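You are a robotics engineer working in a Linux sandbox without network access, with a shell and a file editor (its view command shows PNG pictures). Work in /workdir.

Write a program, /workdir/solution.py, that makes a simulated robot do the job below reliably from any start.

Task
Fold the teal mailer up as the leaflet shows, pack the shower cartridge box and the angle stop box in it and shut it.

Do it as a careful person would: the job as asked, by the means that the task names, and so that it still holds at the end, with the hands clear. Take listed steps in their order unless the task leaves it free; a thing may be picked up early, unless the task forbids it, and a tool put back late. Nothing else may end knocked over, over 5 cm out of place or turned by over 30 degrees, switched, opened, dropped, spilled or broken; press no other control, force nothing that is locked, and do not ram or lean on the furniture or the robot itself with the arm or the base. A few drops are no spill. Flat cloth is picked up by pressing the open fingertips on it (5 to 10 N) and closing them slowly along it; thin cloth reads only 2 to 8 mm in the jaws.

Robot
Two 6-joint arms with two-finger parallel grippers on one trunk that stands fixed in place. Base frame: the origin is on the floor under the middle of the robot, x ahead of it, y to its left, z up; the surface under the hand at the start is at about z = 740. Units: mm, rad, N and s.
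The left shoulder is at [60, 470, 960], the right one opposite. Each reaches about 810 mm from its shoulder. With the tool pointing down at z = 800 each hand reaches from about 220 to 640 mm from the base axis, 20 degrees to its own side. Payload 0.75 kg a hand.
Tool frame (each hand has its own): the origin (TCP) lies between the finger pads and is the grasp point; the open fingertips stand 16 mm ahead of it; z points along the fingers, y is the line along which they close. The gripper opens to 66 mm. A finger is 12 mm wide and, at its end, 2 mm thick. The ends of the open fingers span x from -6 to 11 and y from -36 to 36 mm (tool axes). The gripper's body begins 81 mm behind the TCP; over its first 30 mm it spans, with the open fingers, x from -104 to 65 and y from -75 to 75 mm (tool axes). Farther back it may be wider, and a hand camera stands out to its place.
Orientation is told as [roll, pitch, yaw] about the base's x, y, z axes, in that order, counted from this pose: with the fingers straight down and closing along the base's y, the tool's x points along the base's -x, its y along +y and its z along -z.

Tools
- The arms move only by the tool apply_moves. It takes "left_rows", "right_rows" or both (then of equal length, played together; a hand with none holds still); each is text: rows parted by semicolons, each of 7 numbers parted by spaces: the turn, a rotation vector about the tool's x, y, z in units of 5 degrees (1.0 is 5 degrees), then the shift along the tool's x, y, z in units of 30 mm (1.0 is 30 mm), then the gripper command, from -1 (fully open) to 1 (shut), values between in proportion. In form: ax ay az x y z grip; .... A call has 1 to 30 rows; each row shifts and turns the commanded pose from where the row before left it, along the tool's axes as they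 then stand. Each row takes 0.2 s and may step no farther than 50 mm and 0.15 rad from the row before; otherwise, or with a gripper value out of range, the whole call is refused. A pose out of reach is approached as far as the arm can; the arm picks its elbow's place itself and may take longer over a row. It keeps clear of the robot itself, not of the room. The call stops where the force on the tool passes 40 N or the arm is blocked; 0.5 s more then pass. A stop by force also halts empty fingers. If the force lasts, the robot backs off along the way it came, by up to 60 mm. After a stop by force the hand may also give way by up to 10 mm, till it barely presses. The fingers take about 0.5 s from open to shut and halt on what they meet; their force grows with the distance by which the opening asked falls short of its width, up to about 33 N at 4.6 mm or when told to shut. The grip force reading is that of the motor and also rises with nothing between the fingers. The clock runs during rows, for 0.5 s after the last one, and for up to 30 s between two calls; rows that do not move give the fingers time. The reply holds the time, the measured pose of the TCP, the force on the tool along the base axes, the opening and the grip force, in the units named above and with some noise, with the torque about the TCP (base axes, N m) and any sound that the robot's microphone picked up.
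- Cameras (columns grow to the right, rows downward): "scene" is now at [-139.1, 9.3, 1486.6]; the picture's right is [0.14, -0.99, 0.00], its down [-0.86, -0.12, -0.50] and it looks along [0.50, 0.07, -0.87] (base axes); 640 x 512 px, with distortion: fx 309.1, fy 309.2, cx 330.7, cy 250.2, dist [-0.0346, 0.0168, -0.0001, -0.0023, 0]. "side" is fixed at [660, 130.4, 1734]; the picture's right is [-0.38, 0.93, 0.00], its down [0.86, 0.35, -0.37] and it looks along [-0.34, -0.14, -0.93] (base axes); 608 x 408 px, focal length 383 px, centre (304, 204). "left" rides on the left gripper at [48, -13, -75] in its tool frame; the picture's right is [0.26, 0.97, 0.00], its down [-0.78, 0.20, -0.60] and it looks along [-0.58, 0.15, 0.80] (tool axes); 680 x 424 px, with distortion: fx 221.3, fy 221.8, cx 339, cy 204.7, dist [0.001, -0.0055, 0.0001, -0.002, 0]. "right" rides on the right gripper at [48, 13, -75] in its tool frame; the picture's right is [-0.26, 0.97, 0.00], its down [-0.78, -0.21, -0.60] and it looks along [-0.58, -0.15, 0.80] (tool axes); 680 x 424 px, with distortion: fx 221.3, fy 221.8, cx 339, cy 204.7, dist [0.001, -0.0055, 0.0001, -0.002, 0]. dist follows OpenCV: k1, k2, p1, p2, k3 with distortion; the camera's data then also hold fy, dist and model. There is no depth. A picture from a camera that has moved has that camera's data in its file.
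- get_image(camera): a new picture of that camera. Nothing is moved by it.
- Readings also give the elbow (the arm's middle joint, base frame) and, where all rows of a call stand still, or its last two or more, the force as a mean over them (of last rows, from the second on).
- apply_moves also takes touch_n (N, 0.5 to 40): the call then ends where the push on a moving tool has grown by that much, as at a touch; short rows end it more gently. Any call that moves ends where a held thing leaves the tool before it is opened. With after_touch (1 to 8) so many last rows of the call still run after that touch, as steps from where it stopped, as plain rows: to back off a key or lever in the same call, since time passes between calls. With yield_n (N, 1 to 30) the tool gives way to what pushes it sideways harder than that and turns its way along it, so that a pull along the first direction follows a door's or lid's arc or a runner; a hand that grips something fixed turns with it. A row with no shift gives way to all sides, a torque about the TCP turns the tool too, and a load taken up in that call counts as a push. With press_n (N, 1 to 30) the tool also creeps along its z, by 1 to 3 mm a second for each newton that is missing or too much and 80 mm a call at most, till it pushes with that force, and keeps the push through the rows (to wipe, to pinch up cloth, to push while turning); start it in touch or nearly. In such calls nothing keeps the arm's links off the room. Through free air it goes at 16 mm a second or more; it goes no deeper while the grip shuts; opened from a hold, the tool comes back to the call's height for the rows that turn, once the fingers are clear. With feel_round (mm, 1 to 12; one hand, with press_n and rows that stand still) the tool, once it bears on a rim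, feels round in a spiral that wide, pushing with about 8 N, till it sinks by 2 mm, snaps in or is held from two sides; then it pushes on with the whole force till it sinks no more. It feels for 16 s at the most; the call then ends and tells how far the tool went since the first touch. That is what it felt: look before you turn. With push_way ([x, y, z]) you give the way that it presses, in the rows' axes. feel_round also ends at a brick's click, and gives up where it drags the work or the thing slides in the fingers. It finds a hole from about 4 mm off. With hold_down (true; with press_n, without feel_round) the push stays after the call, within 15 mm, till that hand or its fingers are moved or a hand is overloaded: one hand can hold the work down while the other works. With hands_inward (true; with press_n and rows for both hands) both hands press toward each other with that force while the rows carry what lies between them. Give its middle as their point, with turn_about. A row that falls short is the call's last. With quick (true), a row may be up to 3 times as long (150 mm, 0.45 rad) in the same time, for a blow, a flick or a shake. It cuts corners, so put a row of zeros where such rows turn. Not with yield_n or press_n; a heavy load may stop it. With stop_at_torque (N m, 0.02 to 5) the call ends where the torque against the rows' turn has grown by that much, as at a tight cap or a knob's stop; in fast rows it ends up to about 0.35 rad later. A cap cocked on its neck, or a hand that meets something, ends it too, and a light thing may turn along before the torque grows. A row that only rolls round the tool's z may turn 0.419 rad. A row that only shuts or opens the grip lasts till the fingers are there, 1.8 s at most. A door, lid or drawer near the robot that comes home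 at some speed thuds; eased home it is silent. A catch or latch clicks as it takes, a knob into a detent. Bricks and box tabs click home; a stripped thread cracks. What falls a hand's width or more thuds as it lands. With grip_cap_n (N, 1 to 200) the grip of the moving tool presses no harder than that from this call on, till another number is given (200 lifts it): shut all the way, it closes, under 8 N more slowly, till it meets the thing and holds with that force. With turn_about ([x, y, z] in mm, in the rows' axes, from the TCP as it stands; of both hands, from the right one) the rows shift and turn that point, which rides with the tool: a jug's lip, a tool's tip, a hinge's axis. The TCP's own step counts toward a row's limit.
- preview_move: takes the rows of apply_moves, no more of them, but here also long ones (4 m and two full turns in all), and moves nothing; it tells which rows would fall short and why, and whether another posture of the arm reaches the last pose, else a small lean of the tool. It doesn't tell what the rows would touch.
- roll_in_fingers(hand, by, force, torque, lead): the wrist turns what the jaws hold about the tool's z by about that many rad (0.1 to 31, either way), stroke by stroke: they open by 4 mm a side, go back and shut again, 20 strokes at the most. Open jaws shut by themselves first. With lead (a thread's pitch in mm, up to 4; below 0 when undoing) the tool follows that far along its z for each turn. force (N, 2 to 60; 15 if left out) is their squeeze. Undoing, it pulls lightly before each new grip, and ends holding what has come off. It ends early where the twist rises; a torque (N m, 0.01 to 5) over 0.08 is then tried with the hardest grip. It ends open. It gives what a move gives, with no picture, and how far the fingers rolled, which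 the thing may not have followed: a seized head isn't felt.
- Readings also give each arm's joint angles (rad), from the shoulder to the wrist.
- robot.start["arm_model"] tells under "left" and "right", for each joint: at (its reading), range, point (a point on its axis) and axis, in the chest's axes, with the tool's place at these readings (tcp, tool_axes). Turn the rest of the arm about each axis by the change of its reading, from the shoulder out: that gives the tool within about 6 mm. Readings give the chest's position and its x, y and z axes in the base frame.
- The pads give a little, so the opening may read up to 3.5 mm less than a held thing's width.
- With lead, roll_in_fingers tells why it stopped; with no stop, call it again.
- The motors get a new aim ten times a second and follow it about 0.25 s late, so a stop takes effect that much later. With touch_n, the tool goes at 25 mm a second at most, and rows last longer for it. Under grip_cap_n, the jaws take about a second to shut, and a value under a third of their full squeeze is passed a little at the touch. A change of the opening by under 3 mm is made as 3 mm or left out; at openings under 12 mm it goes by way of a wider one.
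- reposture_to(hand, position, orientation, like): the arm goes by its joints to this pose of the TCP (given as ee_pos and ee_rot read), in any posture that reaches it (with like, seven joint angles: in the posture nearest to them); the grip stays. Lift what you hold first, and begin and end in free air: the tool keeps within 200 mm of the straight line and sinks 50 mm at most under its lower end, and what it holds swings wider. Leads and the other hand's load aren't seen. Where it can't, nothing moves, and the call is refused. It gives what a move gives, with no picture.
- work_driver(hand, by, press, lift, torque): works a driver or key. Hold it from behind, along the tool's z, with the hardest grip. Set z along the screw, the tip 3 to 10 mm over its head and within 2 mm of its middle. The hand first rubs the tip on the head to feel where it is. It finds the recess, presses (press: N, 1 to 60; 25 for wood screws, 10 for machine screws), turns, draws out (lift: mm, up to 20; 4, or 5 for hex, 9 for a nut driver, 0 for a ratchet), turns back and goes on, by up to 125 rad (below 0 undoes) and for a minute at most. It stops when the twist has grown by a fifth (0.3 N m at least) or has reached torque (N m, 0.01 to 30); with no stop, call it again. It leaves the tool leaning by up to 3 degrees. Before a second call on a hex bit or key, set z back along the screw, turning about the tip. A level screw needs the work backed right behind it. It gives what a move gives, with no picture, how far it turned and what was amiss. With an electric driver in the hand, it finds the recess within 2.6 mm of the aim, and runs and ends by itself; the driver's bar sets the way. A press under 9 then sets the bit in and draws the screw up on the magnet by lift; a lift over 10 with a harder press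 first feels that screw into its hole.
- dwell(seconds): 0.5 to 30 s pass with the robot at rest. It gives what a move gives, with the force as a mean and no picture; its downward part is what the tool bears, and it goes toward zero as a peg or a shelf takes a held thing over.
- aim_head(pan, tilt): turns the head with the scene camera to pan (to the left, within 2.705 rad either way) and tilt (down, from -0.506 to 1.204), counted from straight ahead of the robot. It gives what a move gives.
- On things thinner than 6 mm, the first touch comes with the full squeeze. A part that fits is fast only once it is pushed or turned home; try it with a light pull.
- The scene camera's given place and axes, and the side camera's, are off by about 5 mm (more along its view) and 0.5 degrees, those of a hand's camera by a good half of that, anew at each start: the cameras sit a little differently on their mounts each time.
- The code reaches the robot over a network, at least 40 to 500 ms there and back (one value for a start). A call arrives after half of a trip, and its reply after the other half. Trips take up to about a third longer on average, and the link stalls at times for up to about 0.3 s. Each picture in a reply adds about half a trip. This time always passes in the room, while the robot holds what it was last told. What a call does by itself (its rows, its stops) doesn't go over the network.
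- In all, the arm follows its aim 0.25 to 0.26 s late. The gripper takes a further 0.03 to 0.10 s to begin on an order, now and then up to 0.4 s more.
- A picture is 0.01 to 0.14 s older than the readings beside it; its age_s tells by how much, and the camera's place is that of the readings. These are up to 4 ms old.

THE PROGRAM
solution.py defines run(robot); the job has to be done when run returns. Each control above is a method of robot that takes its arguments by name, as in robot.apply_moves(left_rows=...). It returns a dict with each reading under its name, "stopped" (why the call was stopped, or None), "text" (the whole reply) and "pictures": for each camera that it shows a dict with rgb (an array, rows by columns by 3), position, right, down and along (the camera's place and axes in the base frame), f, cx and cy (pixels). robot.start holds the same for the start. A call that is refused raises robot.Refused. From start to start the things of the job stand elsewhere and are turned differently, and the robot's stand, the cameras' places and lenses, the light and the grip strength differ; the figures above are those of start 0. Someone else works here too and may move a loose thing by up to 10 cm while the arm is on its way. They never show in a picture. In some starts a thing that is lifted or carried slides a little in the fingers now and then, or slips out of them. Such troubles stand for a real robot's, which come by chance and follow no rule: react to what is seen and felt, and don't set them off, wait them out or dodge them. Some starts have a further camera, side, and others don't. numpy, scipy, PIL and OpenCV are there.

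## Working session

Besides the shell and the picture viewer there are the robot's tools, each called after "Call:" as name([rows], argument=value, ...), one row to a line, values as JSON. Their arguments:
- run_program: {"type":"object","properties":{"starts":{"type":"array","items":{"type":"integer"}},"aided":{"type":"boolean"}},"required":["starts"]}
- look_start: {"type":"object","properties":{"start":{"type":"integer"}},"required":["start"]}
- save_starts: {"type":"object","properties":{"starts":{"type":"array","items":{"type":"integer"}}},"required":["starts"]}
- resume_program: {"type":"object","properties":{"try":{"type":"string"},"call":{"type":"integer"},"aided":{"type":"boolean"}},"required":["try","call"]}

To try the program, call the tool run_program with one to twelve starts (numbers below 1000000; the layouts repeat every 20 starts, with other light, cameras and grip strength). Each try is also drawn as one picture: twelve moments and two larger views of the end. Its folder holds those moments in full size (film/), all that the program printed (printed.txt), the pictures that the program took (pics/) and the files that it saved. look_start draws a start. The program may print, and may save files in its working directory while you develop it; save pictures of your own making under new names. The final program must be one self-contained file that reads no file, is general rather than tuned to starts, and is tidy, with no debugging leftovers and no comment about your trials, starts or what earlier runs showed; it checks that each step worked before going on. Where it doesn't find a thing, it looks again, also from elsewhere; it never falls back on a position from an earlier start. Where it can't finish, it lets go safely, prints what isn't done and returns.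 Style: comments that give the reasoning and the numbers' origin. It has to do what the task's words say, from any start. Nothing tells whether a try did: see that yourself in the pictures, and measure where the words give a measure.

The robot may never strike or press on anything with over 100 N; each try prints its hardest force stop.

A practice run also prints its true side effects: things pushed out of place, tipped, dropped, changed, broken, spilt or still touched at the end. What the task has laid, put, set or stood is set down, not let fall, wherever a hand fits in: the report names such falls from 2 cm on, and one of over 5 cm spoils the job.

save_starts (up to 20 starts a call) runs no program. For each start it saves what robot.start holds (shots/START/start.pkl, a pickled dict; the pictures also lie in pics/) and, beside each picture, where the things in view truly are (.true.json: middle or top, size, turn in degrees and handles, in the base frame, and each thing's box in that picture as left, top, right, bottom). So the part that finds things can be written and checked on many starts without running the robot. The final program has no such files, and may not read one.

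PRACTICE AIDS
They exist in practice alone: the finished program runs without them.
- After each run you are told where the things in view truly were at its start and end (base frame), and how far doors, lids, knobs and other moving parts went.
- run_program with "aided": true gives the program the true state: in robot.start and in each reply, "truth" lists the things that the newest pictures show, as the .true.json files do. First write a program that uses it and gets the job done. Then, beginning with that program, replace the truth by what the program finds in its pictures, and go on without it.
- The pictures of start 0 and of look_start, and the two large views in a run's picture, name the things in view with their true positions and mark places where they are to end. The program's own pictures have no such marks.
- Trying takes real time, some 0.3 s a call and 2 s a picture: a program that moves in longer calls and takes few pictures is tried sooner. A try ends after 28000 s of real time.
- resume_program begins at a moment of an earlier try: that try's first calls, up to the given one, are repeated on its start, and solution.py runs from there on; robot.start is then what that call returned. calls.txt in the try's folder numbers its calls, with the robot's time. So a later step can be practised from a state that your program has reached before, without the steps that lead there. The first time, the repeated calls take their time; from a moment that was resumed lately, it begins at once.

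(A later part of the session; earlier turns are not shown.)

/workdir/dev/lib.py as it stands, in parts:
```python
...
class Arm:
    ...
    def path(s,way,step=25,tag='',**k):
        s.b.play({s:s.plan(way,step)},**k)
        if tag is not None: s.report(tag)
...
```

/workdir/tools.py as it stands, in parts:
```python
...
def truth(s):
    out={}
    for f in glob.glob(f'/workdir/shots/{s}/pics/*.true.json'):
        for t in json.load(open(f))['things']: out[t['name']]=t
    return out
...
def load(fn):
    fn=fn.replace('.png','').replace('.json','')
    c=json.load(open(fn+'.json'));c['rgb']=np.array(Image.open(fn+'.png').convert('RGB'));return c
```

```bash
cd /workdir; for s in 0 8 11 17; do echo "--- $s"; grep -v "see#" runs/055_start$s/log.txt | cut -c1-200 | sed -n '/raising the back wall/,/folding the left ears/p' | grep -v "held\| ear [lr]" | sed 's/\] w29.9/]/' ; done
```

```text
--- 0
== #160 raising the back wall: bel=-1 back=81 ber=-1 wr=2 lid=1 (345 6 742 y-94 t0)
#167 ear 32 r[122.3  11.7  31. ] e[2.5 5.3 0.7] F[ 0  4 -4] l[-113.3  -15.1    2.9] e[ 0.7 -0.1 -0.1] F[ 0  0 21] ber=24
#168 ear 78 r[97.   2.3 31.3] e[-1.3  2.3  2.1] F[ 4 -3  3] w45.6 l[-113.2  -15.     2.9] e[ 0.8  0.  -0.1] F[ 0  0 21] ber=88
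#169 ear 125 r[70.4 -0.3 27.4] e[-2.5 -0.3  2.4] F[ 3 -3  3] w50.3 l[-113.   -15.2    2.9] e[ 1.  -0.2 -0.1] F[ 0  2 22] back=76 ber=127
#173 ear 39 r[118.5  -5.2  28.7] e[ 1.3 -2.  -1.9] F[ 4 -5  3] l[-113.3  -15.5    2.9] e[ 0.7 -0.5 -0.1] F[ 1 -1 22] fer=26
#174 ear 95 r[89.7  2.9 28.3] e[ 0.7  2.9 -0.5] F[ 4 -2  2] w42.8 l[-113.2  -15.4    2.9] e[ 0.8 -0.4 -0.1] F[-1  0 20] front=77 fer=102 ber=100
#175 ear 150 r[63.   2.  22.6] e[0.4 3.5 0.6] F[ 4 -2  3] l[-113.1  -15.4    2.9] e[ 0.9 -0.4 -0.1] F[-1 -1 21] front=73 fer=149 back=74 ber=143 M=(345 6 741 y-94 t0)
== #185 folding the right ears in: front=73 fer=89 back=74 ber=87 (345 6 742 y-94 t0)
#191 ear 32 l[-123.2   14.7   31.6] e[-3.5  4.7  0.1] F[ 1  6 -4] r[113.  -15.8   3.2] e[-1.  -0.8  0.2] F[-1  0 22] w30.6 or=1 bel=15 wr=1 M=(345 6 743 y-94 t1)
#192 ear 78 l[-99.2   3.2  32.7] e[-0.8  3.2  0.2] F[-4 -3  2] w52.7 r[113.2 -16.9   3.4] e[-0.8 -1.9  0.4] F[ 0 -2 20] w30.6 bel=73
#193 ear 125 l[-72.6   0.2  29.3] e[0.3 0.2 1.4] F[-4 -3  2] w56.4 r[113.2 -16.8   3.4] e[-0.8 -1.8  0.4] F[ 1  0 20] w30.6 or=0 bel=124 M=(345 6 742 y-94 t0)
#197 ear 39 l[-118.9   -8.5   30.2] e[-1.6 -2.  -2. ] F[-4 -4  2] r[113.4 -16.5   3.3] e[-0.6 -1.5  0.3] F[ 0 -1 22] w30.6 fel=24 front=86
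#198 ear 95 l[-90.1   0.9  31.1] e[-1.1  0.9 -0.7] F[-4 -3  3] w51.0 r[113.4 -16.2   3.1] e[-0.6 -1.2  0.1] F[ 2  0 20] w30.6 fel=93 front=79 or=1 bel=93 M=(345 6 743 y-94 t1)
#199 ear 150 l[-63.2  -2.2  23.5] e[-0.7  1.6 -0.2] F[-1  0  3] r[113.3 -16.2   3.1] e[-0.7 -1.2  0.1] F[ 1  0 21] w30.6 fel=147 front=73 or=0 bel=136 M=(345 6 741 y-94 t0)
== #209 folding the left ears in: fel=91 front=72 bel=79 wr=1 (345 6 742 y-94 t0)
--- 8
== #149 raising the back wall: bel=-1 ber=-1 wr=2 back=80 lid=1 (378 3 742 y-89 t0)
#156 ear 32 r[124.2  11.9  29.9] e[ 4.4  4.8 -0.6] F[-1  5 -4] l[-114.7  -16.     2.7] e[-0.7 -1.  -0.3] F[ 0  0 20] w30.1 ber=14
#157 ear 78 r[100.1   5.   31.1] e[1.8 5.  1.3] F[ 4 -1  2] w45.4 l[-114.8  -15.4    2.3] e[-0.8 -0.4 -0.7] F[ 1  1 19] w30.1 ber=68
#158 ear 125 r[71.8  1.8 27. ] e[-1.1  1.8  1.4] F[ 4 -3  2] w52.2 l[-114.8  -15.6    2.3] e[-0.8 -0.6 -0.7] F[ 1  0 20] w30.1 ber=128 back=73
#163 ear 39 r[117.7  -5.4  29.3] e[ 0.4 -2.7 -1.1] F[ 1 -5  2] l[-115.6  -16.2    2.7] e[-1.6 -1.2 -0.3] F[ 1  0 19] w30.1 fer=34
#164 ear 95 r[90.   0.7 28.8] e[1.1 0.7 0.6] F[ 4 -3  2] w44.5 l[-115.6  -16.3    2.8] e[-1.6 -1.3 -0.2] F[ 1 -1 20] w30.1 fer=93 ber=92
#165 ear 150 r[62.2 -0.  23.2] e[-0.3  1.1  1.5] F[ 4 -2  3] w63.7 l[-115.6  -16.3    2.8] e[-1.6 -1.3 -0.2] F[ 0  0 19] w30.1 front=76 fer=139 ber=145 back=71
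== #175 folding the right ears in: front=76 fer=84 ber=88 back=71 (378 3 742 y-89 t0)
#183 ear 32 l[-123.1   15.8   30.5] e[-3.3  4.5 -1.4] F[ 0  4 -5] r[114.8 -13.8   3.3] e[0.8 1.2 0.3] F[ 0 -1 22] w29.8 bel=9
#184 ear 78 l[-104.5   12.5   33.9] e[-6.1 12.5  0.2] F[-5  1  3] w54.7 r[114.3 -13.9   3.3] e[0.3 1.1 0.3] F[ 1  0 22] w29.8 bel=22 or=1 M=(378 3 743 y-89 t1)
#185 ear 125 l[-75.3   7.5  29.7] e[-2.4  7.5  0.7] F[-3 -1  3] w60.5 r[114.2 -13.3   3.2] e[0.2 1.7 0.2] F[ 1 -1 22] w29.8 bel=8 or=0 ber=87 back=92 M=(372 1 742 y-86 t0)
#189 ear 39 l[-118.2   -5.5   30.2] e[-0.9 -0.4 -1.4] F[-2 -4  3] r[114.4 -13.7   3.2] e[0.4 1.3 0.2] F[-1  1 23] w29.8 bel=-4
#190 ear 95 l[-86.8  -1.   30.1] e[ 2.1 -1.  -0.5] F[-2 -3  3] w47.4 r[114.4 -13.8   3.2] e[0.4 1.2 0.2] F[ 0  1 21] w29.8 bel=-1 back=66 M=(367 2 741 y-84 t0)
#191 ear 150 l[-63.3  -2.1  22.3] e[-0.8  0.7 -0.7] F[-1  0  3] r[114.2 -13.9   3.2] e[0.2 1.1 0.2] F[ 0  1 20] w29.8 bel=-4 back=52 M=(368 2 741 y-84 t0)
== #201 folding the left ears in: ber=87 wr=1 back=52 (367 2 742 y-84 t0)
--- 11
== #172 raising the back wall: bel=-1 back=78 lid=1 wr=2 (356 6 742 y-90 t0)
#181 ear 32 r[123.6  15.   31.1] e[3.8 7.3 0.3] F[-1  4 -3] l[-115.4  -16.6    1.7] e[-1.4 -1.6 -1.3] F[ 0  1 20] w30.0 ber=13 wr=1
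#182 ear 78 r[100.2   3.4  32.1] e[1.8 3.4 1.7] F[3 0 2] w46.8 l[-114.6  -17.3    1.8] e[-0.6 -2.3 -1.2] F[ 0  1 19] w30.0 ber=76 M=(355 6 742 y-90 t0)
#183 ear 125 r[73.7  1.4 26.4] e[0.7 1.4 0.3] F[ 4 -2  2] w52.4 l[-114.5  -17.5    1.8] e[-0.5 -2.5 -1.2] F[ 0  0 18] w30.0 back=72 ber=128
#187 ear 39 r[119.2  -5.   30. ] e[ 1.9 -2.3 -0.3] F[ 2 -3  2] l[-115.2  -17.9    1.6] e[-1.2 -2.9 -1.4] F[ 1  0 18] w30.0 fer=36 front=86 M=(356 6 742 y-90 t0)
#188 ear 95 r[90.  -0.3 28.6] e[ 1.  -0.3  0.4] F[ 4 -1  2] w44.4 l[-115.2  -18.     1.6] e[-1.2 -3.  -1.4] F[ 0  0 18] w30.0 fer=97 ber=97
#189 ear 150 r[63.7 -0.4 23.5] e[1.1 0.7 1.9] F[ 3 -2  2] l[-115.1  -18.1    1.6] e[-1.1 -3.1 -1.4] F[ 0  0 17] w30.0 back=71 fer=143 ber=145 front=75 M=(356 6 741 y-90 t0)
== #199 folding the right ears in: back=71 fer=86 ber=88 front=75 wr=1 (356 6 742 y-90 t0)
#207 ear 32 l[-123.6   14.6   28.2] e[-3.8  3.  -3.7] F[ 1  5 -4] r[113.2 -16.4   3.9] e[-0.8 -1.4  0.9] F[ 0  0 20] w30.0 bel=12
#208 ear 78 l[-100.     3.6   31.6] e[-1.6  3.6 -2.2] F[-4 -3  3] w54.8 r[112.7 -16.    4.1] e[-1.3 -1.   1.1] F[ 0  0 20] w30.0 bel=75 or=2 M=(355 6 744 y-90 t2)
#209 ear 125 l[-72.3   0.1  28.6] e[ 0.6  0.1 -0.5] F[-2 -1  3] w60.4 r[112.6 -16.1   4. ] e[-1.4 -1.1  1. ] F[ 0 -1 21] w30.0 bel=132 back=70 or=0 M=(355 6 742 y-90 t0)
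#213 ear 39 l[-118.1   -9.4   28.7] e[-0.8 -3.9 -3. ] F[-3 -4  3] r[112.2 -16.    4.1] e[-1.8 -1.   1.1] F[ 0  0 22] w30.0 bel=68 fel=31 front=88
#214 ear 95 l[-89.   -0.7  29.2] e[-0.1 -0.7 -1.8] F[-4 -3  2] w48.4 r[111.9 -16.    4.2] e[-2.1 -1.   1.2] F[ 1  1 21] w30.0 bel=102 fel=102 front=79
#215 ear 150 l[-62.6  -2.7  22.9] e[-0.   0.5 -0.4] F[-2  1  3] r[111.8 -16.    4.2] e[-2.2 -1.   1.2] F[ 1 -1 21] w30.0 bel=144 fel=147 back=68 front=74 M=(355 6 741 y-90 t0)
== #225 folding the left ears in: bel=85 fel=90 back=68 front=74 (355 6 742 y-90 t0)
--- 17
== #191 raising the back wall: lid=1 back=80 wr=2 ber=-1 bel=-1 (348 2 742 y-94 t0)
#198 ear 32 r[122.1  12.9  31.3] e[2.4 6.1 0.9] F[-1  4 -4] l[-113.9  -16.4    2.5] e[ 0.1 -1.4 -0.5] F[ 0  2 22] w30.0 ber=22
#199 ear 78 r[98.8  2.3 30.2] e[0.4 2.3 0.5] F[ 4 -1  2] w47.6 l[-113.8  -17.1    2.6] e[ 0.2 -2.1 -0.4] F[-1 -1 21] w30.0 ber=78 M=(348 1 742 y-94 t0)
#200 ear 125 r[72.4  0.3 26.7] e[-0.6  0.3  1.4] F[ 5 -3  3] w51.5 l[-113.5  -17.2    2.6] e[ 0.5 -2.2 -0.4] F[-1  0 20] w30.0 ber=121
#204 ear 39 r[117.2  -8.7  29.7] e[-0.1 -4.1 -1.7] F[ 4 -5  3] l[-112.9  -16.1    2.5] e[ 1.1 -1.1 -0.5] F[ 0  0 22] w30.0 fer=22 front=84
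#205 ear 95 r[89.7 -0.8 29.4] e[ 0.8 -0.8 -0.7] F[ 5 -3  3] w46.8 l[-112.9  -16.7    2.5] e[ 1.1 -1.7 -0.5] F[-1 -1 22] w30.0 ber=93 fer=95 ol=1 front=76 M=(349 2 744 y-94 t1)
#206 ear 150 r[63.3 -2.5 22.6] e[ 0.8 -0.  -0.1] F[ 5 -1  3] l[-112.7  -16.8    2.6] e[ 1.3 -1.8 -0.4] F[ 0 -1 22] w30.0 back=74 ber=135 fer=151 ol=0 front=70 M=(349 2 742 y-94 t0)
== #216 folding the right ears in: back=74 ber=82 fer=91 front=70 (348 2 742 y-94 t0)
#223 ear 32 l[-123.1   16.5   31.2] e[-3.4  6.4 -0.3] F[ 1  5 -4] r[114.4 -15.4   3.7] e[ 0.4 -0.4  0.7] F[ 0  0 22] bel=14 M=(348 2 742 y-94 t1)
#224 ear 78 l[-96.9   2.2  32.6] e[1.5 2.2 0.1] F[-4 -4  3] w51.4 r[114.3 -15.5   3.7] e[ 0.3 -0.5  0.7] F[ 1 -2 22] wr=1 bel=85 or=1
#225 ear 125 l[-69.7  -0.9  29.7] e[ 3.2 -0.9  1.7] F[-3 -4  2] w56.6 r[114.1 -15.5   3.7] e[ 0.1 -0.5  0.7] F[ 2 -2 21] bel=128 or=0 M=(348 2 742 y-94 t0)
#229 ear 39 l[-120.2   -9.8   31.2] e[-2.9 -1.4 -1.6] F[-4 -4  2] r[114.5 -15.5   3.7] e[ 0.5 -0.5  0.7] F[ 0 -1 22] front=82 fel=24
#230 ear 95 l[-91.8   3.8  32.3] e[-2.8  3.8 -1. ] F[-4 -3  3] w54.5 r[114.5 -15.5   3.6] e[ 0.5 -0.5  0.6] F[ 0  0 22] bel=94 or=2 fel=94 M=(349 1 744 y-94 t2)
#231 ear 150 l[-65.6  -3.3  22.9] e[-3.1  1.9 -1.7] F[-3 -1  3] w63.9 r[114.5 -15.5   3.6] e[ 0.5 -0.5  0.6] F[ 1  1 21] back=73 bel=135 or=0 front=71 fel=148 M=(349 2 741 y-94 t0)
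== #241 folding the left ears in: back=73 wr=1 bel=80 front=71 fel=91 (349 2 742 y-94 t0)
```

```bash
cd /workdir; for s in 11 17; do echo "--- $s"; grep -v "see#" runs/055_start$s/log.txt | cut -c1-220 | sed -n '/raising the right outer/,/rolling the right/p' ; done; echo; grep -v "see#" runs/055_start11/log.txt | cut -c1-220 | sed -n '/rolling the right/,$p' | sed -n '2,22p'; python3 - <<'E'
import sys;sys.path.insert(0,'/workdir')
from tools import *
import inspect;print(inspect.getsource(truth))
for s in range(20):
    T=truth(s);print(s,*[(np.round(T[n]['centre'][:2]).astype(int).tolist(),int(T[n]['yaw'])) for n in('teal mailer','shower cartridge box','angle stop box')])
E
```

```text
--- 11
== #269 raising the right outer wall: ir=12 rr=1 or=55 ber=88 front=70 (357 12 741 y-90 t0)
#272 on ears l[-91.9   0.3  49.2] e[-0.8 -0.8 -4.4] F[-2 -4  9] bel=86 fel=91 back=66 front=72
#273 ears held l[-91.6   0.6  49.1] e[-0.5 -0.3 -3.7] F[-1 -2 11] fel=92
#274 ears held l[-91.2   1.1  48.6] e[-0.2  0.5 -3. ] F[-2 -1 11] w53.6 fel=91 back=72 lid=0 front=77
#275 ears held l[-91.4   0.7  47.4] e[-0.4  0.4 -2.5] F[-5 -4 14] w44.0 fel=90 back=78 front=78
#276 ears held l[-90.9   0.7  46.1] e[ 0.2  0.7 -1.5] F[-6 -4 14] w34.4 bel=85 fel=91 back=83
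#280 roll [90.  11.4 21.6] r[110.5 -20.9  73.1] e[ 1.4  2.1 -2. ] F[ 5 -3  2] l[-89.9   1.7  45.8] e[ 1.1  1.7 -1.8] F[-5 -3 12] w34.4 bel=86 fel=92 ir=23 rr=11 fer=90 or=91 ber=91 M=(357 11 741 y-90 t0)
#281 roll [90 90 25] r[ 77.8 -19.2  37.2] e[ 0.9  3.8 -1.1] F[ 4 -2  4] w36.0 l[-90.    1.9  45.8] e[ 1.   1.8 -1.9] F[-3 -3 13] w34.0 fel=91 back=84 lid=-1 ir=49 rr=74 fer=94 or=89 ber=89 front=79
!! 282 apply_moves stopped in row 12 (right hand): the held thing left the tool; the comm 
#283 roll [90 97 50] r[ 82.7 -18.6  29.6] e[0.9 4.4 1.7] F[0 1 4] w26.0 l[-89.4   2.3  45.8] e[ 1.6  2.3 -1.9] F[-4 -2 13] w34.4 bel=85 fel=90 back=83 ir=81 rr=69 or=90 ber=90 M=(357 11 741 y-91 t0)
#284 low r[ 80.1 -19.8  19.7] e[2.1 3.2 3.2] F[ 2 -1  3] w34.4 back=84 ir=79 rr=70 fer=91 or=89 ber=89 front=80
#285 shut r[ 90.7 -19.3  17.5] e[3.7 3.7 6.5] F[ 0 -1  2] w8.8 ol=1 ir=111 rr=69 fer=90 or=90 ber=90
#286 level r[ 90.4 -19.1  17.2] e[0.4 3.9 6.2] F[-4  3  2] w8.8 ir=112 rr=68
#287 seat r[ 90.6 -19.1  13. ] e[0.6 3.9 4. ] F[ 1 -1 12] w9.6 ir=113 rr=67 front=81
#288 seat r[ 90.6 -19.8   7.7] e[0.6 3.2 0.7] F[-2  1 12] w9.6 
#289 seat r[ 90.7 -20.2   5.9] e[0.7 2.8 0.9] F[-3  1 11] w9.2 ir=112 rr=68
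#290 seat r[ 90.5 -20.3   4.9] e[0.5 2.7 0.9] F[-3  2 11] w9.2 
#291 soft r[ 90.6 -20.2   4.2] e[0.6 2.8 0.2] F[-4  1 12] w9.2 
#292 open r[ 91.7 -20.4   5.3] e[1.7 2.6 1.3] F[ 0 -1 -3] w16.4 rr=64
#293 open r[ 91.5 -19.7   5.8] e[1.5 3.3 1.8] F[-1 -1 -3] w50.8 ir=98 rr=57 fer=89 or=88 ber=89
== #302 rolling the right inner wall in: bel=79 ol=1 fel=86 back=84 lid=-1 ir=66 rr=38 or=56 front=81 (357 8 741 y-91 t0)
--- 17
== #281 raising the right outer wall: or=54 rr=1 fer=91 ir=11 (348 7 741 y-93 t0)
#284 on ears l[-92.    2.1  49.5] e[-0.1  1.4 -3.6] F[-3 -3 11] back=72 bel=82 front=76 fel=92
#285 ears held l[-92.1   2.6  48.8] e[-0.2  2.1 -3.4] F[-1 -1 10] w58.3 lid=0 back=75 front=80
#286 ears held l[-91.7   2.8  48. ] e[ 0.1  2.4 -3. ] F[0 0 9] w50.2 back=79 bel=81 front=83
#287 ears held l[-91.7   2.5  47.1] e[ 0.1  2.2 -2.5] F[-1  0 11] w42.9 back=82 bel=80 front=86 fel=91
#288 ears held l[-91.9   2.   46.3] e[-0.1  1.8 -1.4] F[-2 -2 13] w34.6 back=87 front=89 fel=90
#291 roll [90.  11.4 21.4] r[110.1 -23.3  72.6] e[ 1.  -0.3 -2.5] F[ 5 -2  2] l[-91.1   2.5  46. ] e[ 0.8  2.3 -1.7] F[-3  0 11] w34.5 ber=90 bel=81 or=90 rr=10 ir=20 fel=92
#292 roll [90 90 25] r[ 78.3 -20.7  36.5] e[ 1.4  2.3 -1.8] F[ 4 -2  3] w45.0 l[-91.    2.5  45.9] e[ 0.8  2.3 -1.7] F[-2 -1 11] w34.5 ber=89 or=89 rr=91 ir=26
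#293 roll [90 97 50] r[ 80.1 -20.   29.7] e[-1.7  3.   1.8] F[ 4 -1  3] w27.4 l[-91.1   2.5  46. ] e[ 0.8  2.3 -1.7] F[-3 -2  9] w34.5 ber=90 or=90 rr=98 fer=90 ir=46 fel=91
#294 low r[ 76.7 -19.7  17.4] e[-1.2  3.3  0.9] F[ 4 -2  3] w34.6 ber=89 ir=48
#295 shut r[ 88.1 -19.2  16.2] e[1.1 3.8 5.2] F[ 0 -1  6] w9.2 ber=90 rr=70 ir=110 ol=1
#296 level r[ 87.9 -19.2  16. ] e[-2.1  3.8  5. ] F[-4  3  4] w8.5 
#297 seat r[ 87.9 -19.1  15.6] e[-2.1  3.9  6.6] F[ 0  0 19] w8.5 rr=74 ir=106
!! 298 apply_moves  heard: click
#298 seat r[ 87.5 -18.9  14.8] e[-2.5  4.1  7.8] F[ 1 -1 23] w8.5 rr=80 ir=100
#299 seat r[ 87.7 -18.7  13.9] e[-2.3  4.3  8.9] F[ 3 -3 25] w8.7 rr=82 ir=99
#300 seat r[ 87.7 -18.7  13.2] e[-2.3  4.3  9.2] F[ 3 -3 25] w8.6 rr=83 ir=97 front=90
#301 soft r[ 87.7 -18.6  12.9] e[-2.3  4.4  8.9] F[ 3 -3 24] w8.5 rr=85 ir=96
#302 open r[ 86.3 -16.6  12.5] e[-3.7  6.4  8.5] F[1 0 0] w15.5 ber=89 or=89 fer=89 ir=94
#303 open r[ 86.5 -16.4  12.5] e[-3.5  6.6  8.5] F[ 2 -1  2] w49.5 
== #312 rolling the right inner wall in: back=87 ber=89 or=89 rr=85 fer=89 ir=94 ol=1 front=90 fel=91 (348 7 741 y-93 t0)

#306 on ears l[-93.8  -1.9  47.4] e[-0.7 -0.9 -3.7] F[-3 -4 11] w50.4 bel=81 back=79 M=(357 8 742 y-91 t0)
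#307 ears held l[-93.5  -1.5  46.8] e[-0.4 -0.9 -3.5] F[-3 -5 12] w47.2 back=80 front=83
#308 ears held l[-93.4  -1.1  46.2] e[-0.3 -0.7 -3.3] F[-3 -4 13] w42.4 fel=85 back=83 front=85 M=(357 8 741 y-91 t0)
#309 ears held l[-93.1  -0.9  45.7] e[-0.  -0.8 -2.9] F[-4 -6 12] w39.2 bel=82 back=85 front=87 M=(357 8 742 y-91 t0)
#310 ears held l[-93.   -1.1  45.1] e[ 0.1 -1.3 -2.6] F[-4 -6 13] w34.4 back=88 front=89 M=(357 8 741 y-91 t0)
#315 roll [90.  48.5 75.8] r[ 81.7 -21.8  36.9] e[ 3.2  1.2 -2.9] F[ 5 -2  2] w51.2 l[-92.1  -0.3  45. ] e[ 1.  -0.5 -2.7] F[-1 -2 10] w34.4 bel=83 fel=86 back=87 fer=88 or=72 front=88
#316 roll [90.  90.  77.8] r[ 85.7 -21.3  25.3] e[-1.1  1.7  1.7] F[-1 -1  5] w47.2 l[-91.9  -0.1  45. ] e[ 1.3 -0.3 -2.7] F[-2 -2 11] w34.4 ir=85 fer=87
#317 roll [90 97 50] r[ 84.6 -21.9  24.7] e[ 2.8  1.1 -3.2] F[ 6 -3  1] w47.2 l[-91.9  -0.2  45. ] e[ 1.3 -0.4 -2.7] F[-1 -2 11] w34.4 ir=84 fer=88 or=74 ber=87 M=(357 8 742 y-91 t0)
#318 low r[ 78.3 -22.1  16.9] e[0.3 0.9 0.4] F[ 5 -3  3] w45.6 ir=81 rr=39 or=81 ber=88 M=(357 8 741 y-91 t0)
#319 shut r[ 83.2 -22.   16.1] e[-3.8  1.   5.1] F[-4  1  1] w41.2 ir=114 rr=11 or=78
#320 shut r[ 83.2 -22.   16.1] e[-3.8  1.   5.1] F[-4  0  1] w41.2 
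#321 level r[ 82.1 -22.   16.4] e[-7.9  1.   5.4] F[-8  4  1] w42.4 ir=105 rr=18 or=75
#322 seat r[ 83.2 -22.8  10.1] e[-6.8  0.2  1.1] F[-5  2  7] w41.6 bel=82 ir=103 rr=20
#323 seat r[ 84.9 -24.7   4.3] e[-5.1 -1.7 -2.7] F[-5  1 10] w40.8 bel=81 fel=85 ir=98 rr=25 or=74 M=(357 6 741 y-91 t0)
#324 seat r[ 85.  -24.6   4.2] e[-5.  -1.6 -0.8] F[-5  0 12] w40.8 
#325 seat r[ 85.  -24.5   4.2] e[-5.  -1.5  0.2] F[-4  1 14] w40.8 
#326 soft r[ 85.  -24.5   4.2] e[-5.  -1.5  0.2] F[-2 -1 14] w40.8 
#327 open r[ 85.4 -23.9   5.2] e[-4.6 -0.9  1.2] F[-2  1 -3] w40.8 M=(357 6 742 y-91 t0)
#328 open r[ 88.8 -22.1   5.7] e[-1.2  0.9  1.7] F[ 0 -1 -1] w50.0 ir=67 rr=26 fer=87 or=66 M=(358 6 742 y-91 t0)
== #337 rolling the right inner wall in: bel=80 fel=83 back=87 ir=67 rr=26 front=88 (358 6 741 y-91 t0)
#340 on ears l[-93.5   1.5  47.5] e[-0.1  1.1 -1.8] F[-3 -4 12] w41.2 bel=82 back=78 front=81 M=(358 6 742 y-91 t0)
def truth(s):
    out={}
    for f in glob.glob(f'/workdir/shots/{s}/pics/*.true.json'):
        for t in json.load(open(f))['things']: out[t['name']]=t
    return out

0 ([404, -1], -122) ([502, 275], 131) ([326, -323], 99)
1 ([416, -28], -24) ([460, 250], -22) ([311, -308], 32)
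2 ([402, 60], -75) ([311, 343], -133) ([256, -370], 118)
3 ([358, -99], 19) ([346, 382], 163) ([437, -299], 116)
4 ([424, -47], -151) ([475, 375], -70) ([242, -294], -167)
5 ([402, -22], -88) ([488, 238], -36) ([405, -358], 173)
6 ([391, -81], -11) ([489, 262], -20) ([365, -397], -121)
7 ([490, 40], 88) ([314, 315], -68) ([548, -311], -163)
8 ([367, -35], -109) ([486, 309], -95) ([446, -330], -8)
9 ([375, -78], 18) ([335, 304], -24) ([380, -305], 60)
10 ([417, -20], -149) ([569, 288], -104) ([447, -310], 75)
11 ([326, -75], -74) ([273, 240], -54) ([273, -314], -64)
12 ([430, -68], -148) ([384, 278], 46) ([424, -353], 31)
13 ([390, 57], 153) ([488, 237], 171) ([576, -293], 42)
14 ([356, 101], 138) ([375, 328], 42) ([331, -380], -178)
15 ([433, 12], 174) ([408, 243], 36) ([388, -328], 77)
16 ([424, -81], 118) ([331, 225], 151) ([532, -380], 94)
17 ([425, -11], 143) ([545, 338], 106) ([374, -317], 60)
18 ([443, 106], 144) ([368, 300], -139) ([496, -334], 35)
19 ([430, -120], -19) ([469, 285], 58) ([503, -298], 28)
```

```bash
cd /workdir
grep "see#\|==" runs/055_start17/log.txt | cut -c1-170 | sed -n '18,200p'; ls runs/055_start17 | grep "^v" | tr '\n' ' ' | cut -c1-600; cat tools.py
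```

```text
== #38 cal: M=(425 -11 741 y143 t0) M=(425 -11 741 y143 t0)
   see#51 slr 947 0.85 d(1.6 0.3 0.5)
== #51 placing the blank: M=(388 16 742 y-172 M=(388 16 742 y-172 t0)
   see#63 slr 963 0.89 d(2.1 1.4 -0.3)
== #63 placing the blank: M=(339 -18 y-122 M=(339 -18 742 y-122 t0)
   see#74 slr 1112 0.96 d(2.8 1.1 0.0)
== #74 placing the blank: M=(358 4 y-91 M=(358 4 742 y-91 t0)
   see#83 slr 1095 0.96 d(3.3 1.8 -0.1)
== #83 placing the blank: M=(348 -4 M=(348 -4 742 y-91 t0)
   see#107 slr 1109 0.96 d(2.9 1.8 -0.1)
== #107 lifting the front wall: front=15 (352 -1 742 y-91 t0)
   see#129 slr 1088 0.96 d(3.3 1.6 -0.3)
== #129 lifting the front wall: front=27 (354 1 742 y-91 t0)
   see#150 slr 1111 0.90 d(3.1 1.7 0.1) front=81/77
== #150 raising the front wall: front=77 (355 0 742 y-91 t0)
   see#176 slr 615 0.68 d(3.3 0.4 0.6)
== #176 lifting the back wall: back=22 or=1 (353 3 742 y-92 t0)
   see#191 slr 934 0.74 d(3.2 1.1 0.4)
== #191 raising the back wall: lid=1 back=80 wr=2 ber=-1 bel=-1 (348 2 742 y-94 t0)
   see#216 slr 804 0.61 d(3.5 1.0 0.3) back=79/74 ber=90/82 front=76/70
== #216 folding the right ears in: back=74 ber=82 fer=91 front=70 (348 2 742 y-94 t0)
   see#241 slr 902 0.72 d(2.5 1.0 0.5) bel=86/80
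== #241 folding the left ears in: back=73 wr=1 bel=80 front=71 fel=91 (349 2 742 y-94 t0)
   see#260 slr 1005 0.80 d(2.5 1.6 0.5) ir=6/9 front=71/74
== #260 lifting the edge of the right side: fer=92 ir=9 front=74 fel=90 (348 7 741 y-93 t0)
   see#281 slr 978 0.76 d(3.4 1.5 0.8) ir=9/11
== #281 raising the right outer wall: or=54 rr=1 fer=91 ir=11 (348 7 741 y-93 t0)
   see#312 slr 1260 0.85 d(4.0 2.1 0.3) ber=82/89 rr=90/85 ir=90/94 front=94/90
== #312 rolling the right inner wall in: back=87 ber=89 or=89 rr=85 fer=89 ir=94 ol=1 front=90 fel=91 (348 7 741 y-93 t0)
   see#332 slr 1045 0.78 d(3.4 3.2 -0.1)
== #332 lifting the edge of the left side: or=90 il=3 (351 -4 741 y-91 t0)
   see#352 slr 1087 0.79 d(3.2 2.3 -0.1) il=10/13
== #352 lifting the edge of the left side: ol=1 il=13 (353 -8 741 y-91 t0)
   see#376 slr 1052 0.75 d(3.4 2.4 0.1) bel=80/85
== #376 raising the left outer wall: back=88 bel=85 ol=51 fel=90 rl=1 il=14 (352 -8 741 y-92 t0)
   see#409 slr 1241 0.85 d(3.6 2.0 0.3) bel=85/89 front=94/90 rl=90/82 il=90/97
== #409 rolling the left inner wall in: back=89 bel=89 ol=90 fel=89 rl=82 il=97 (353 -10 741 y-92 t0)
   see#437 slr 1098 0.79 d(3.2 2.3 0.2)
== #437 shower cartridge box [-32.1   1.9  20. ] 181 0: front=89 (349 -10 741 y-92 t0)
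   see#464 slr 1095 0.80 d(3.8 2.7 -0.2)
== #464 angle stop box [46.  -2.2 19. ] 270 0:  (347 -14 741 y-91 t0)
   see#489 slr 1175 0.81 d(3.4 1.6 0.2) tuck=-0/-7 wr=96/91 rl=82/95 il=97/84
== #489 folding the right wing: lid=-1 tuck=-7 wr=91 or=89 front=90 rl=95 il=84 (346 -13 742 y-92 t0)
   see#514 slr 1061 0.76 d(3.3 2.3 -0.5) wl=94/89 rr=85/95 ir=94/84
== #514 folding the left wing: wl=89 or=90 rr=95 ir=84 (351 -18 742 y-88 t0)
   see#536 slr 931 0.65 d(3.3 1.9 -0.2) tuck=56/48
== #536 folding the tuck flap: lid=1 tuck=48 back=90 rr=94 ir=85 (353 -18 741 y-89 t0)
   see#562 slr 1203 0.88 d(3.4 1.9 0.2)
== #562 creasing the lid: lid=48 back=91 (352 -18 741 y-89 t0)
   see#595 slr 1160 0.86 d(3.6 1.7 -0.2) tuck=101/98
== #595 leading the tuck flap in: lid=76 tuck=98 back=89 front=89 (353 -18 741 y-89 t0)
   see#620 slr 1098 0.83 d(2.2 2.0 0.5) lid=87/92 tuck=98/88
== #620 pressing the lid shut: lid=92 tuck=88 back=91 (353 -18 741 y-89 t0)
v002_scene.pkl v004_left.pkl v006_left.pkl v009_left.pkl v011_left.pkl v013_left.pkl v015_left.pkl v017_left.pkl v019_left.pkl v022_right.pkl v024_right.pkl v027_right.pkl v029_right.pkl v031_right.pkl v033_right.pkl v035_right.pkl v037_right.pkl v049_scene.pkl v050_left.pkl v051_right.pkl v061_scene.pkl v062_left.pkl v063_right.pkl v072_scene.pkl v073_left.pkl v074_right.pkl v081_scene.pkl v082_left.pkl v083_right.pkl v102_left.pkl v103_right.pkl v105_scene.pkl v106_left.pkl v107_right.pkl v124_left.pkl v125_right.pkl v127_scene.pkl v128_left.pkl v129_right.pkl v145_left.pkl v146_right.pkl v1
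import json,glob,pickle,numpy as np
def truth(s):
    out={}
    for f in glob.glob(f'/workdir/shots/{s}/pics/*.true.json'):
        for t in json.load(open(f))['things']: out[t['name']]=t
    return out
import cv2
def start(s): return pickle.load(open(f'/workdir/shots/{s}/start.pkl','rb'))
def ray(c,uv):
    uv=np.array(uv,float).reshape(-1,1,2)
    K=np.array([[c['f'],0,c['cx']],[0,c.get('fy',c['f']),c['cy']],[0,0,1]])
    n=cv2.undistortPoints(uv,K,np.array(c.get('dist',[0]*5),float)).reshape(-1,2)
    d=n[:,:1]*np.array(c['right'])+n[:,1:]*np.array(c['down'])+np.array(c['along'])
    return d/np.linalg.norm(d,axis=1,keepdims=True)
def onz(c,uv,z=740):
    d=ray(c,uv); p=np.array(c['position'])
    return p+d*((z-p[2])/d[:,2:])
def proj(c,P):
    P=np.array(P,float).reshape(-1,3)-np.array(c['position'])
    Q=np.c_[P@np.array(c['right']),P@np.array(c['down']),P@np.array(c['along'])]
    K=np.array([[c['f'],0,c['cx']],[0,c.get('fy',c['f']),c['cy']],[0,0,1]])
    return cv2.projectPoints(Q,np.zeros(3),np.zeros(3),K,np.array(c.get('dist',[0]*5),float))[0].reshape(-1,2)
def tri(cs,uvs):
    A=np.zeros((3,3));b=np.zeros(3)
    for c,uv in zip(cs,uvs):
        d=ray(c,uv)[0];M=np.eye(3)-np.outer(d,d);A+=M;b+=M@np.array(c['position'])
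    return np.linalg.solve(A,b)
def top(c,rgb=None,z=742,x=(100,850),y=(-550,550),s=1.0):
    rgb=c['rgb'] if rgb is None else rgb
    X,Y=np.meshgrid(np.arange(x[1],x[0],-s),np.arange(y[1],y[0],-s),indexing='ij')
    uv=proj(c,np.c_[X.ravel(),Y.ravel(),np.full(X.size,z)]).reshape(X.shape+(2,)).astype(np.float32)
    return cv2.remap(rgb,uv[...,0],uv[...,1],cv2.INTER_CUBIC)
def snaps(run):
    f=open(glob.glob(f'/workdir/runs/{run}*/state.pkl')[0],'rb');o={}
    while True:
        try: d=pickle.load(f)
        except EOFError: return o
        o[d['n']]=d
def scat(panels,cols,w=330,h=200,fn='/workdir/pics/s.png'):
    rows=(len(panels)+cols-1)//cols;im=np.full((rows*h,cols*w,3),255,np.uint8)
    for k,(t,x,y) in enumerate(panels):
        x,y=np.array(x,float),np.array(y,float);ox,oy=(k%cols)*w,(k//cols)*h
        x0,x1,y0,y1=x.min(),x.max()+1e-9,y.min(),y.max()+1e-9
        f=lambda a,b:(int(ox+10+(a-x0)/(x1-x0)*(w-20)),int(oy+h-10-(b-y0)/(y1-y0)*(h-35)))
        cv2.rectangle(im,f(x0,y0),f(x1,y1),(180,180,180))
        if x0<0<x1: cv2.line(im,f(0,y0),f(0,y1),(180,180,180))
        if y0<0<y1: cv2.line(im,f(x0,0),f(x1,0),(180,180,180))
        for a,b in zip(x,y): cv2.circle(im,f(a,b),2,(200,0,0),-1)
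        cv2.putText(im,f'{t} x{x0:.3g}..{x1:.3g} y{y0:.3g}..{y1:.3g}',(ox+5,oy+15),0,.38,(0,0,0))
    cv2.imwrite(fn,im)
from PIL import Image
def load(fn):
    fn=fn.replace('.png','').replace('.json','')
    c=json.load(open(fn+'.json'));c['rgb']=np.array(Image.open(fn+'.png').convert('RGB'));return c
```

```bash
cd /workdir; for s in 0 2 3 8 11; do echo "--- $s"; grep "see#" runs/055_start$s/log.txt | cut -c1-150 | awk 'NR==1||NR==9||NR==17||NR>19' | head -16; done
```

```text
--- 0
   see#2 s 617 0.99 d(12.3 -0.7 -0.9)
   see#19 l 236 0.97 d(1.7 -2.3 -0.7)
   see#37 r 245 0.90 d(3.6 -1.1 -0.4)
   see#78 slr 1145 0.94 d(3.4 -1.7 -0.4)
   see#100 slr 1114 0.95 d(3.4 -2.0 -0.3)
   see#120 slr 1143 0.91 d(3.0 -2.1 -0.2) front=83/80
   see#145 slr 710 0.72 d(2.8 -2.3 0.1)
   see#160 slr 1005 0.79 d(5.0 -1.8 0.3)
   see#185 slr 793 0.58 d(2.7 -1.5 0.4) front=79/73 back=80/74 ber=94/87
   see#209 slr 943 0.74 d(3.2 -1.7 0.3) bel=86/79
   see#229 slr 949 0.75 d(2.8 -1.4 0.3) ir=6/9
--- 2
   see#2 s 619 1.00 d(10.8 2.1 -0.8)
   see#19 l 288 0.98 d(8.0 8.4 -0.6)
   see#37 r 230 0.96 d(5.0 3.6 -0.8)
   see#70 slr 1044 0.94 d(4.9 2.1 -0.5)
   see#90 slr 1080 0.95 d(4.5 2.4 -0.7)
   see#109 slr 1098 0.96 d(4.6 2.5 -0.7)
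   see#128 slr 1099 0.96 d(4.6 2.8 0.1)
   see#149 slr 1085 0.95 d(4.9 2.7 0.0)
   see#171 slr 1092 0.94 d(4.7 2.8 0.0)
   see#191 slr 1100 0.95 d(4.9 2.5 -0.1)
--- 3
   see#2 s 444 0.70 d(-2.6 4.7 0.1)
   see#20 l 193 0.86 d(-7.3 0.5 0.4)
   see#38 r 169 0.78 d(-6.9 0.1 0.5)
   see#74 slr 1131 0.93 d(-6.7 0.2 0.3)
   see#98 slr 1154 0.94 d(-5.9 0.3 0.2)
   see#121 slr 1109 0.94 d(-6.2 -1.1 -0.2)
   see#142 slr 1127 0.93 d(-5.8 0.1 -0.2) front=86/82
   see#167 slr 423 0.47 d(-5.9 -1.4 0.1) back=22/4
   see#194 slr 663 0.74 d(-5.3 -0.6 0.3)
   see#209 slr 936 0.77 d(-6.0 0.4 0.1)
   see#233 slr 769 0.62 d(-6.0 -0.3 -0.1) front=81/76 fer=90/84 back=81/72 ber=96/90
   see#258 slr 598 0.46 d(-4.9 -0.6 -0.7) fel=90/-1 back=72/54 bel=89/-2
   see#282 slr 587 0.47 d(-5.8 0.4 -0.5) fel=90/-1 back=54/66 bel=87/-2
   see#308 slr 686 0.56 d(-5.0 -0.2 -0.6) fel=90/-1 back=65/58 bel=89/-2
--- 8
   see#2 s 613 0.99 d(8.7 3.7 0.8)
   see#19 l 223 0.96 d(2.2 7.0 0.9)
   see#37 r 275 0.94 d(-4.8 2.7 0.1)
   see#91 slr 1044 0.95 d(-5.1 2.0 0.5)
   see#110 slr 1048 0.94 d(-4.8 2.3 0.9) front=84/81
   see#134 slr 692 0.79 d(-4.6 2.1 -0.0)
   see#149 slr 980 0.86 d(-2.2 1.4 0.9)
   see#175 slr 795 0.66 d(-4.7 2.2 0.6) front=80/76 fer=90/84 ber=95/88 back=79/71
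   see#201 slr 586 0.48 d(-2.8 2.3 -0.2) fel=90/-1 bel=89/-1 back=71/52
   see#226 slr 582 0.46 d(-4.2 2.4 0.1) fel=90/-1 bel=88/-2 back=52/66
   see#250 slr 727 0.59 d(-3.4 2.8 -0.1) fel=90/-1 bel=90/-2 back=65/61
--- 11
   see#2 s 570 0.93 d(0.6 -5.1 0.2)
   see#20 l 246 0.92 d(0.9 4.7 0.1)
   see#38 r 233 0.97 d(-2.0 1.7 -0.1)
   see#85 slr 1096 0.96 d(-1.1 1.1 -0.1)
   see#107 slr 1052 0.94 d(-1.5 1.6 0.1)
   see#129 slr 1072 0.92 d(-0.8 1.7 -0.5) front=85/81
   see#157 slr 650 0.75 d(-1.4 0.5 -0.8)
   see#172 slr 936 0.76 d(0.9 1.9 0.0)
   see#199 slr 789 0.63 d(-2.3 1.6 -0.1) back=78/71 fer=91/86 ber=94/88 front=80/75
   see#225 slr 910 0.73 d(-0.9 1.7 -0.2) bel=90/85
   see#245 slr 928 0.76 d(-1.5 1.3 -0.5)
   see#269 slr 1009 0.76 d(-1.0 1.4 -0.3) ir=9/12 front=74/70
   see#302 slr 823 0.62 d(-0.9 2.1 -0.2) bel=85/79 fel=90/86 back=79/84 ir=90/66 rr=90/38 or=90/56 front=85/81
   see#337 slr 847 0.64 d(-1.7 1.7 0.2) back=79/87 ir=90/67 rr=90/26 or=90/56
   see#370 slr 850 0.66 d(-1.2 1.7 -0.3) bel=80/76 back=79/86 ir=90/68 rr=90/22 or=90/56 front=86/82
```

```bash
cd /workdir; R=runs/055_start17; python3 sheet.py 3 0.8 $R/o239_scene.jpg@180,130,480,400 $R/o240_left.jpg $R/o241_right.jpg $R/o310_scene.jpg@180,130,480,400 $R/o311_left.jpg $R/o312_right.jpg $R/o618_scene.jpg@180,130,480,400 $R/o619_left.jpg $R/o620_right.jpg; cat sheet.py
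```

```text
#!/usr/bin/env python3
"""sheet.py out cols scale files...   (hand pictures are turned upright)"""
import sys
from PIL import Image,ImageDraw
cols=int(sys.argv[1]);sc=float(sys.argv[2]);fs=sys.argv[3:]
ims=[]
for f in fs:
    crop=None
    if '@' in f: f,c=f.split('@');crop=tuple(map(int,c.split(',')))
    im=Image.open(f).convert('RGB')
    if f.endswith(('_left.png','_right.png')): im=im.rotate(180)
    if crop: im=im.crop(crop)
    im=im.resize((int(im.width*sc),int(im.height*sc)),Image.BICUBIC)
    ImageDraw.Draw(im).text((3,3),f.split('/')[-1],fill=(255,255,0));ims.append(im)
w=max(i.width for i in ims);h=max(i.height for i in ims)
W=Image.new('RGB',(w*cols,h*((len(ims)+cols-1)//cols)))
for k,i in enumerate(ims): W.paste(i,(w*(k%cols),h*(k//cols)))
W.save('/workdir/pics/s.png')Traceback (most recent call last):
  File "/workdir/sheet.py", line 10, in <module>
    im=Image.open(f).convert('RGB')
       ~~~~~~~~~~^^^
    fp = builtins.open(filename, "rb")
FileNotFoundError: [Errno 2] No such file or directory: 'runs/055_start17/o239_scene.jpg'
```

View /workdir/pics/s.png

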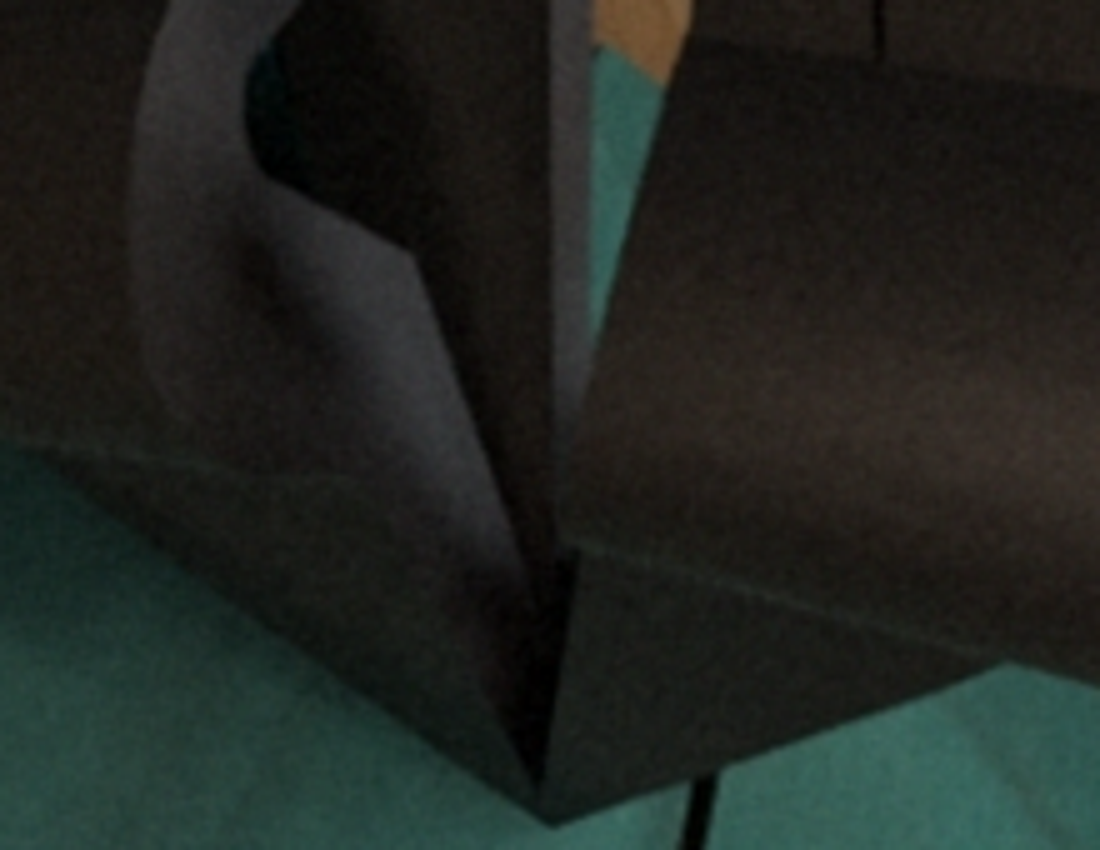

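```bash
cd /workdir; cat > /tmp/lv.py <<'E'
import sys,pickle,cv2,glob,numpy as np
def lv(f):
    d=pickle.load(open(f,'rb'));d['rgb']=cv2.imdecode(d['rgb'],1);return d
if __name__=='__main__':
    run=sys.argv[1];sc=float(sys.argv[2]);cols=int(sys.argv[3]);ims=[]
    for n in sys.argv[4:]:
        f=glob.glob(f'/workdir/runs/{run}/v{int(n):03d}_*.pkl')[0];im=lv(f)['rgb'][...,::-1]
        if 'scene' in f: im=cv2.resize(im[170:340,200:473],(680,424),interpolation=cv2.INTER_CUBIC)
        else: im=im[::-1,::-1]
        im=cv2.resize(im,None,fx=sc,fy=sc,interpolation=cv2.INTER_AREA);cv2.putText(im,f.split('/')[-1][:-4],(3,12),0,.45,(0,255,255));ims.append(im)
    while len(ims)%cols: ims.append(ims[0]*0)
    cv2.imwrite('/workdir/pics/s.png',np.vstack([np.hstack(ims[i:i+cols]) for i in range(0,len(ims),cols)]))
E
ls runs/055_start17 | grep "^v" | tr '\n' ' ' | sed 's/.pkl//g;s/v//g;s/_left/l/g;s/_right/r/g;s/_scene/s/g' | cut -c180-; python3 /tmp/lv.py 055_start17 0.8 3 239 240 241 236 237 310 311 312 308
```

```text
 127s 128l 129r 145l 146r 148s 149l 150r 171l 172r 174s 175l 176r 186l 187r 189s 190l 191r 211l 212r 214s 215l 216r 236l 237r 239s 240l 241r 255l 256r 258s 259l 260r 276l 277r 279s 280l 281r 307l 308r 310s 311l 312r 327l 328r 330s 331l 332r 347l 348r 350s 351l 352r 371l 372r 374s 375l 376r 404l 405r 407s 408l 409r 411l 416l 420l 425l 432l 433r 435s 436l 437r 439r 442r 446r 452r 459l 460r 462s 463l 464r 484l 485r 487s 488l 489r 509l 510r 512s 513l 514r 531l 532r 534s 535l 536r 557l 558r 560s 561l 562r 590l 591r 593s 594l 595r 615l 616r 618s 619l 620r 
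```

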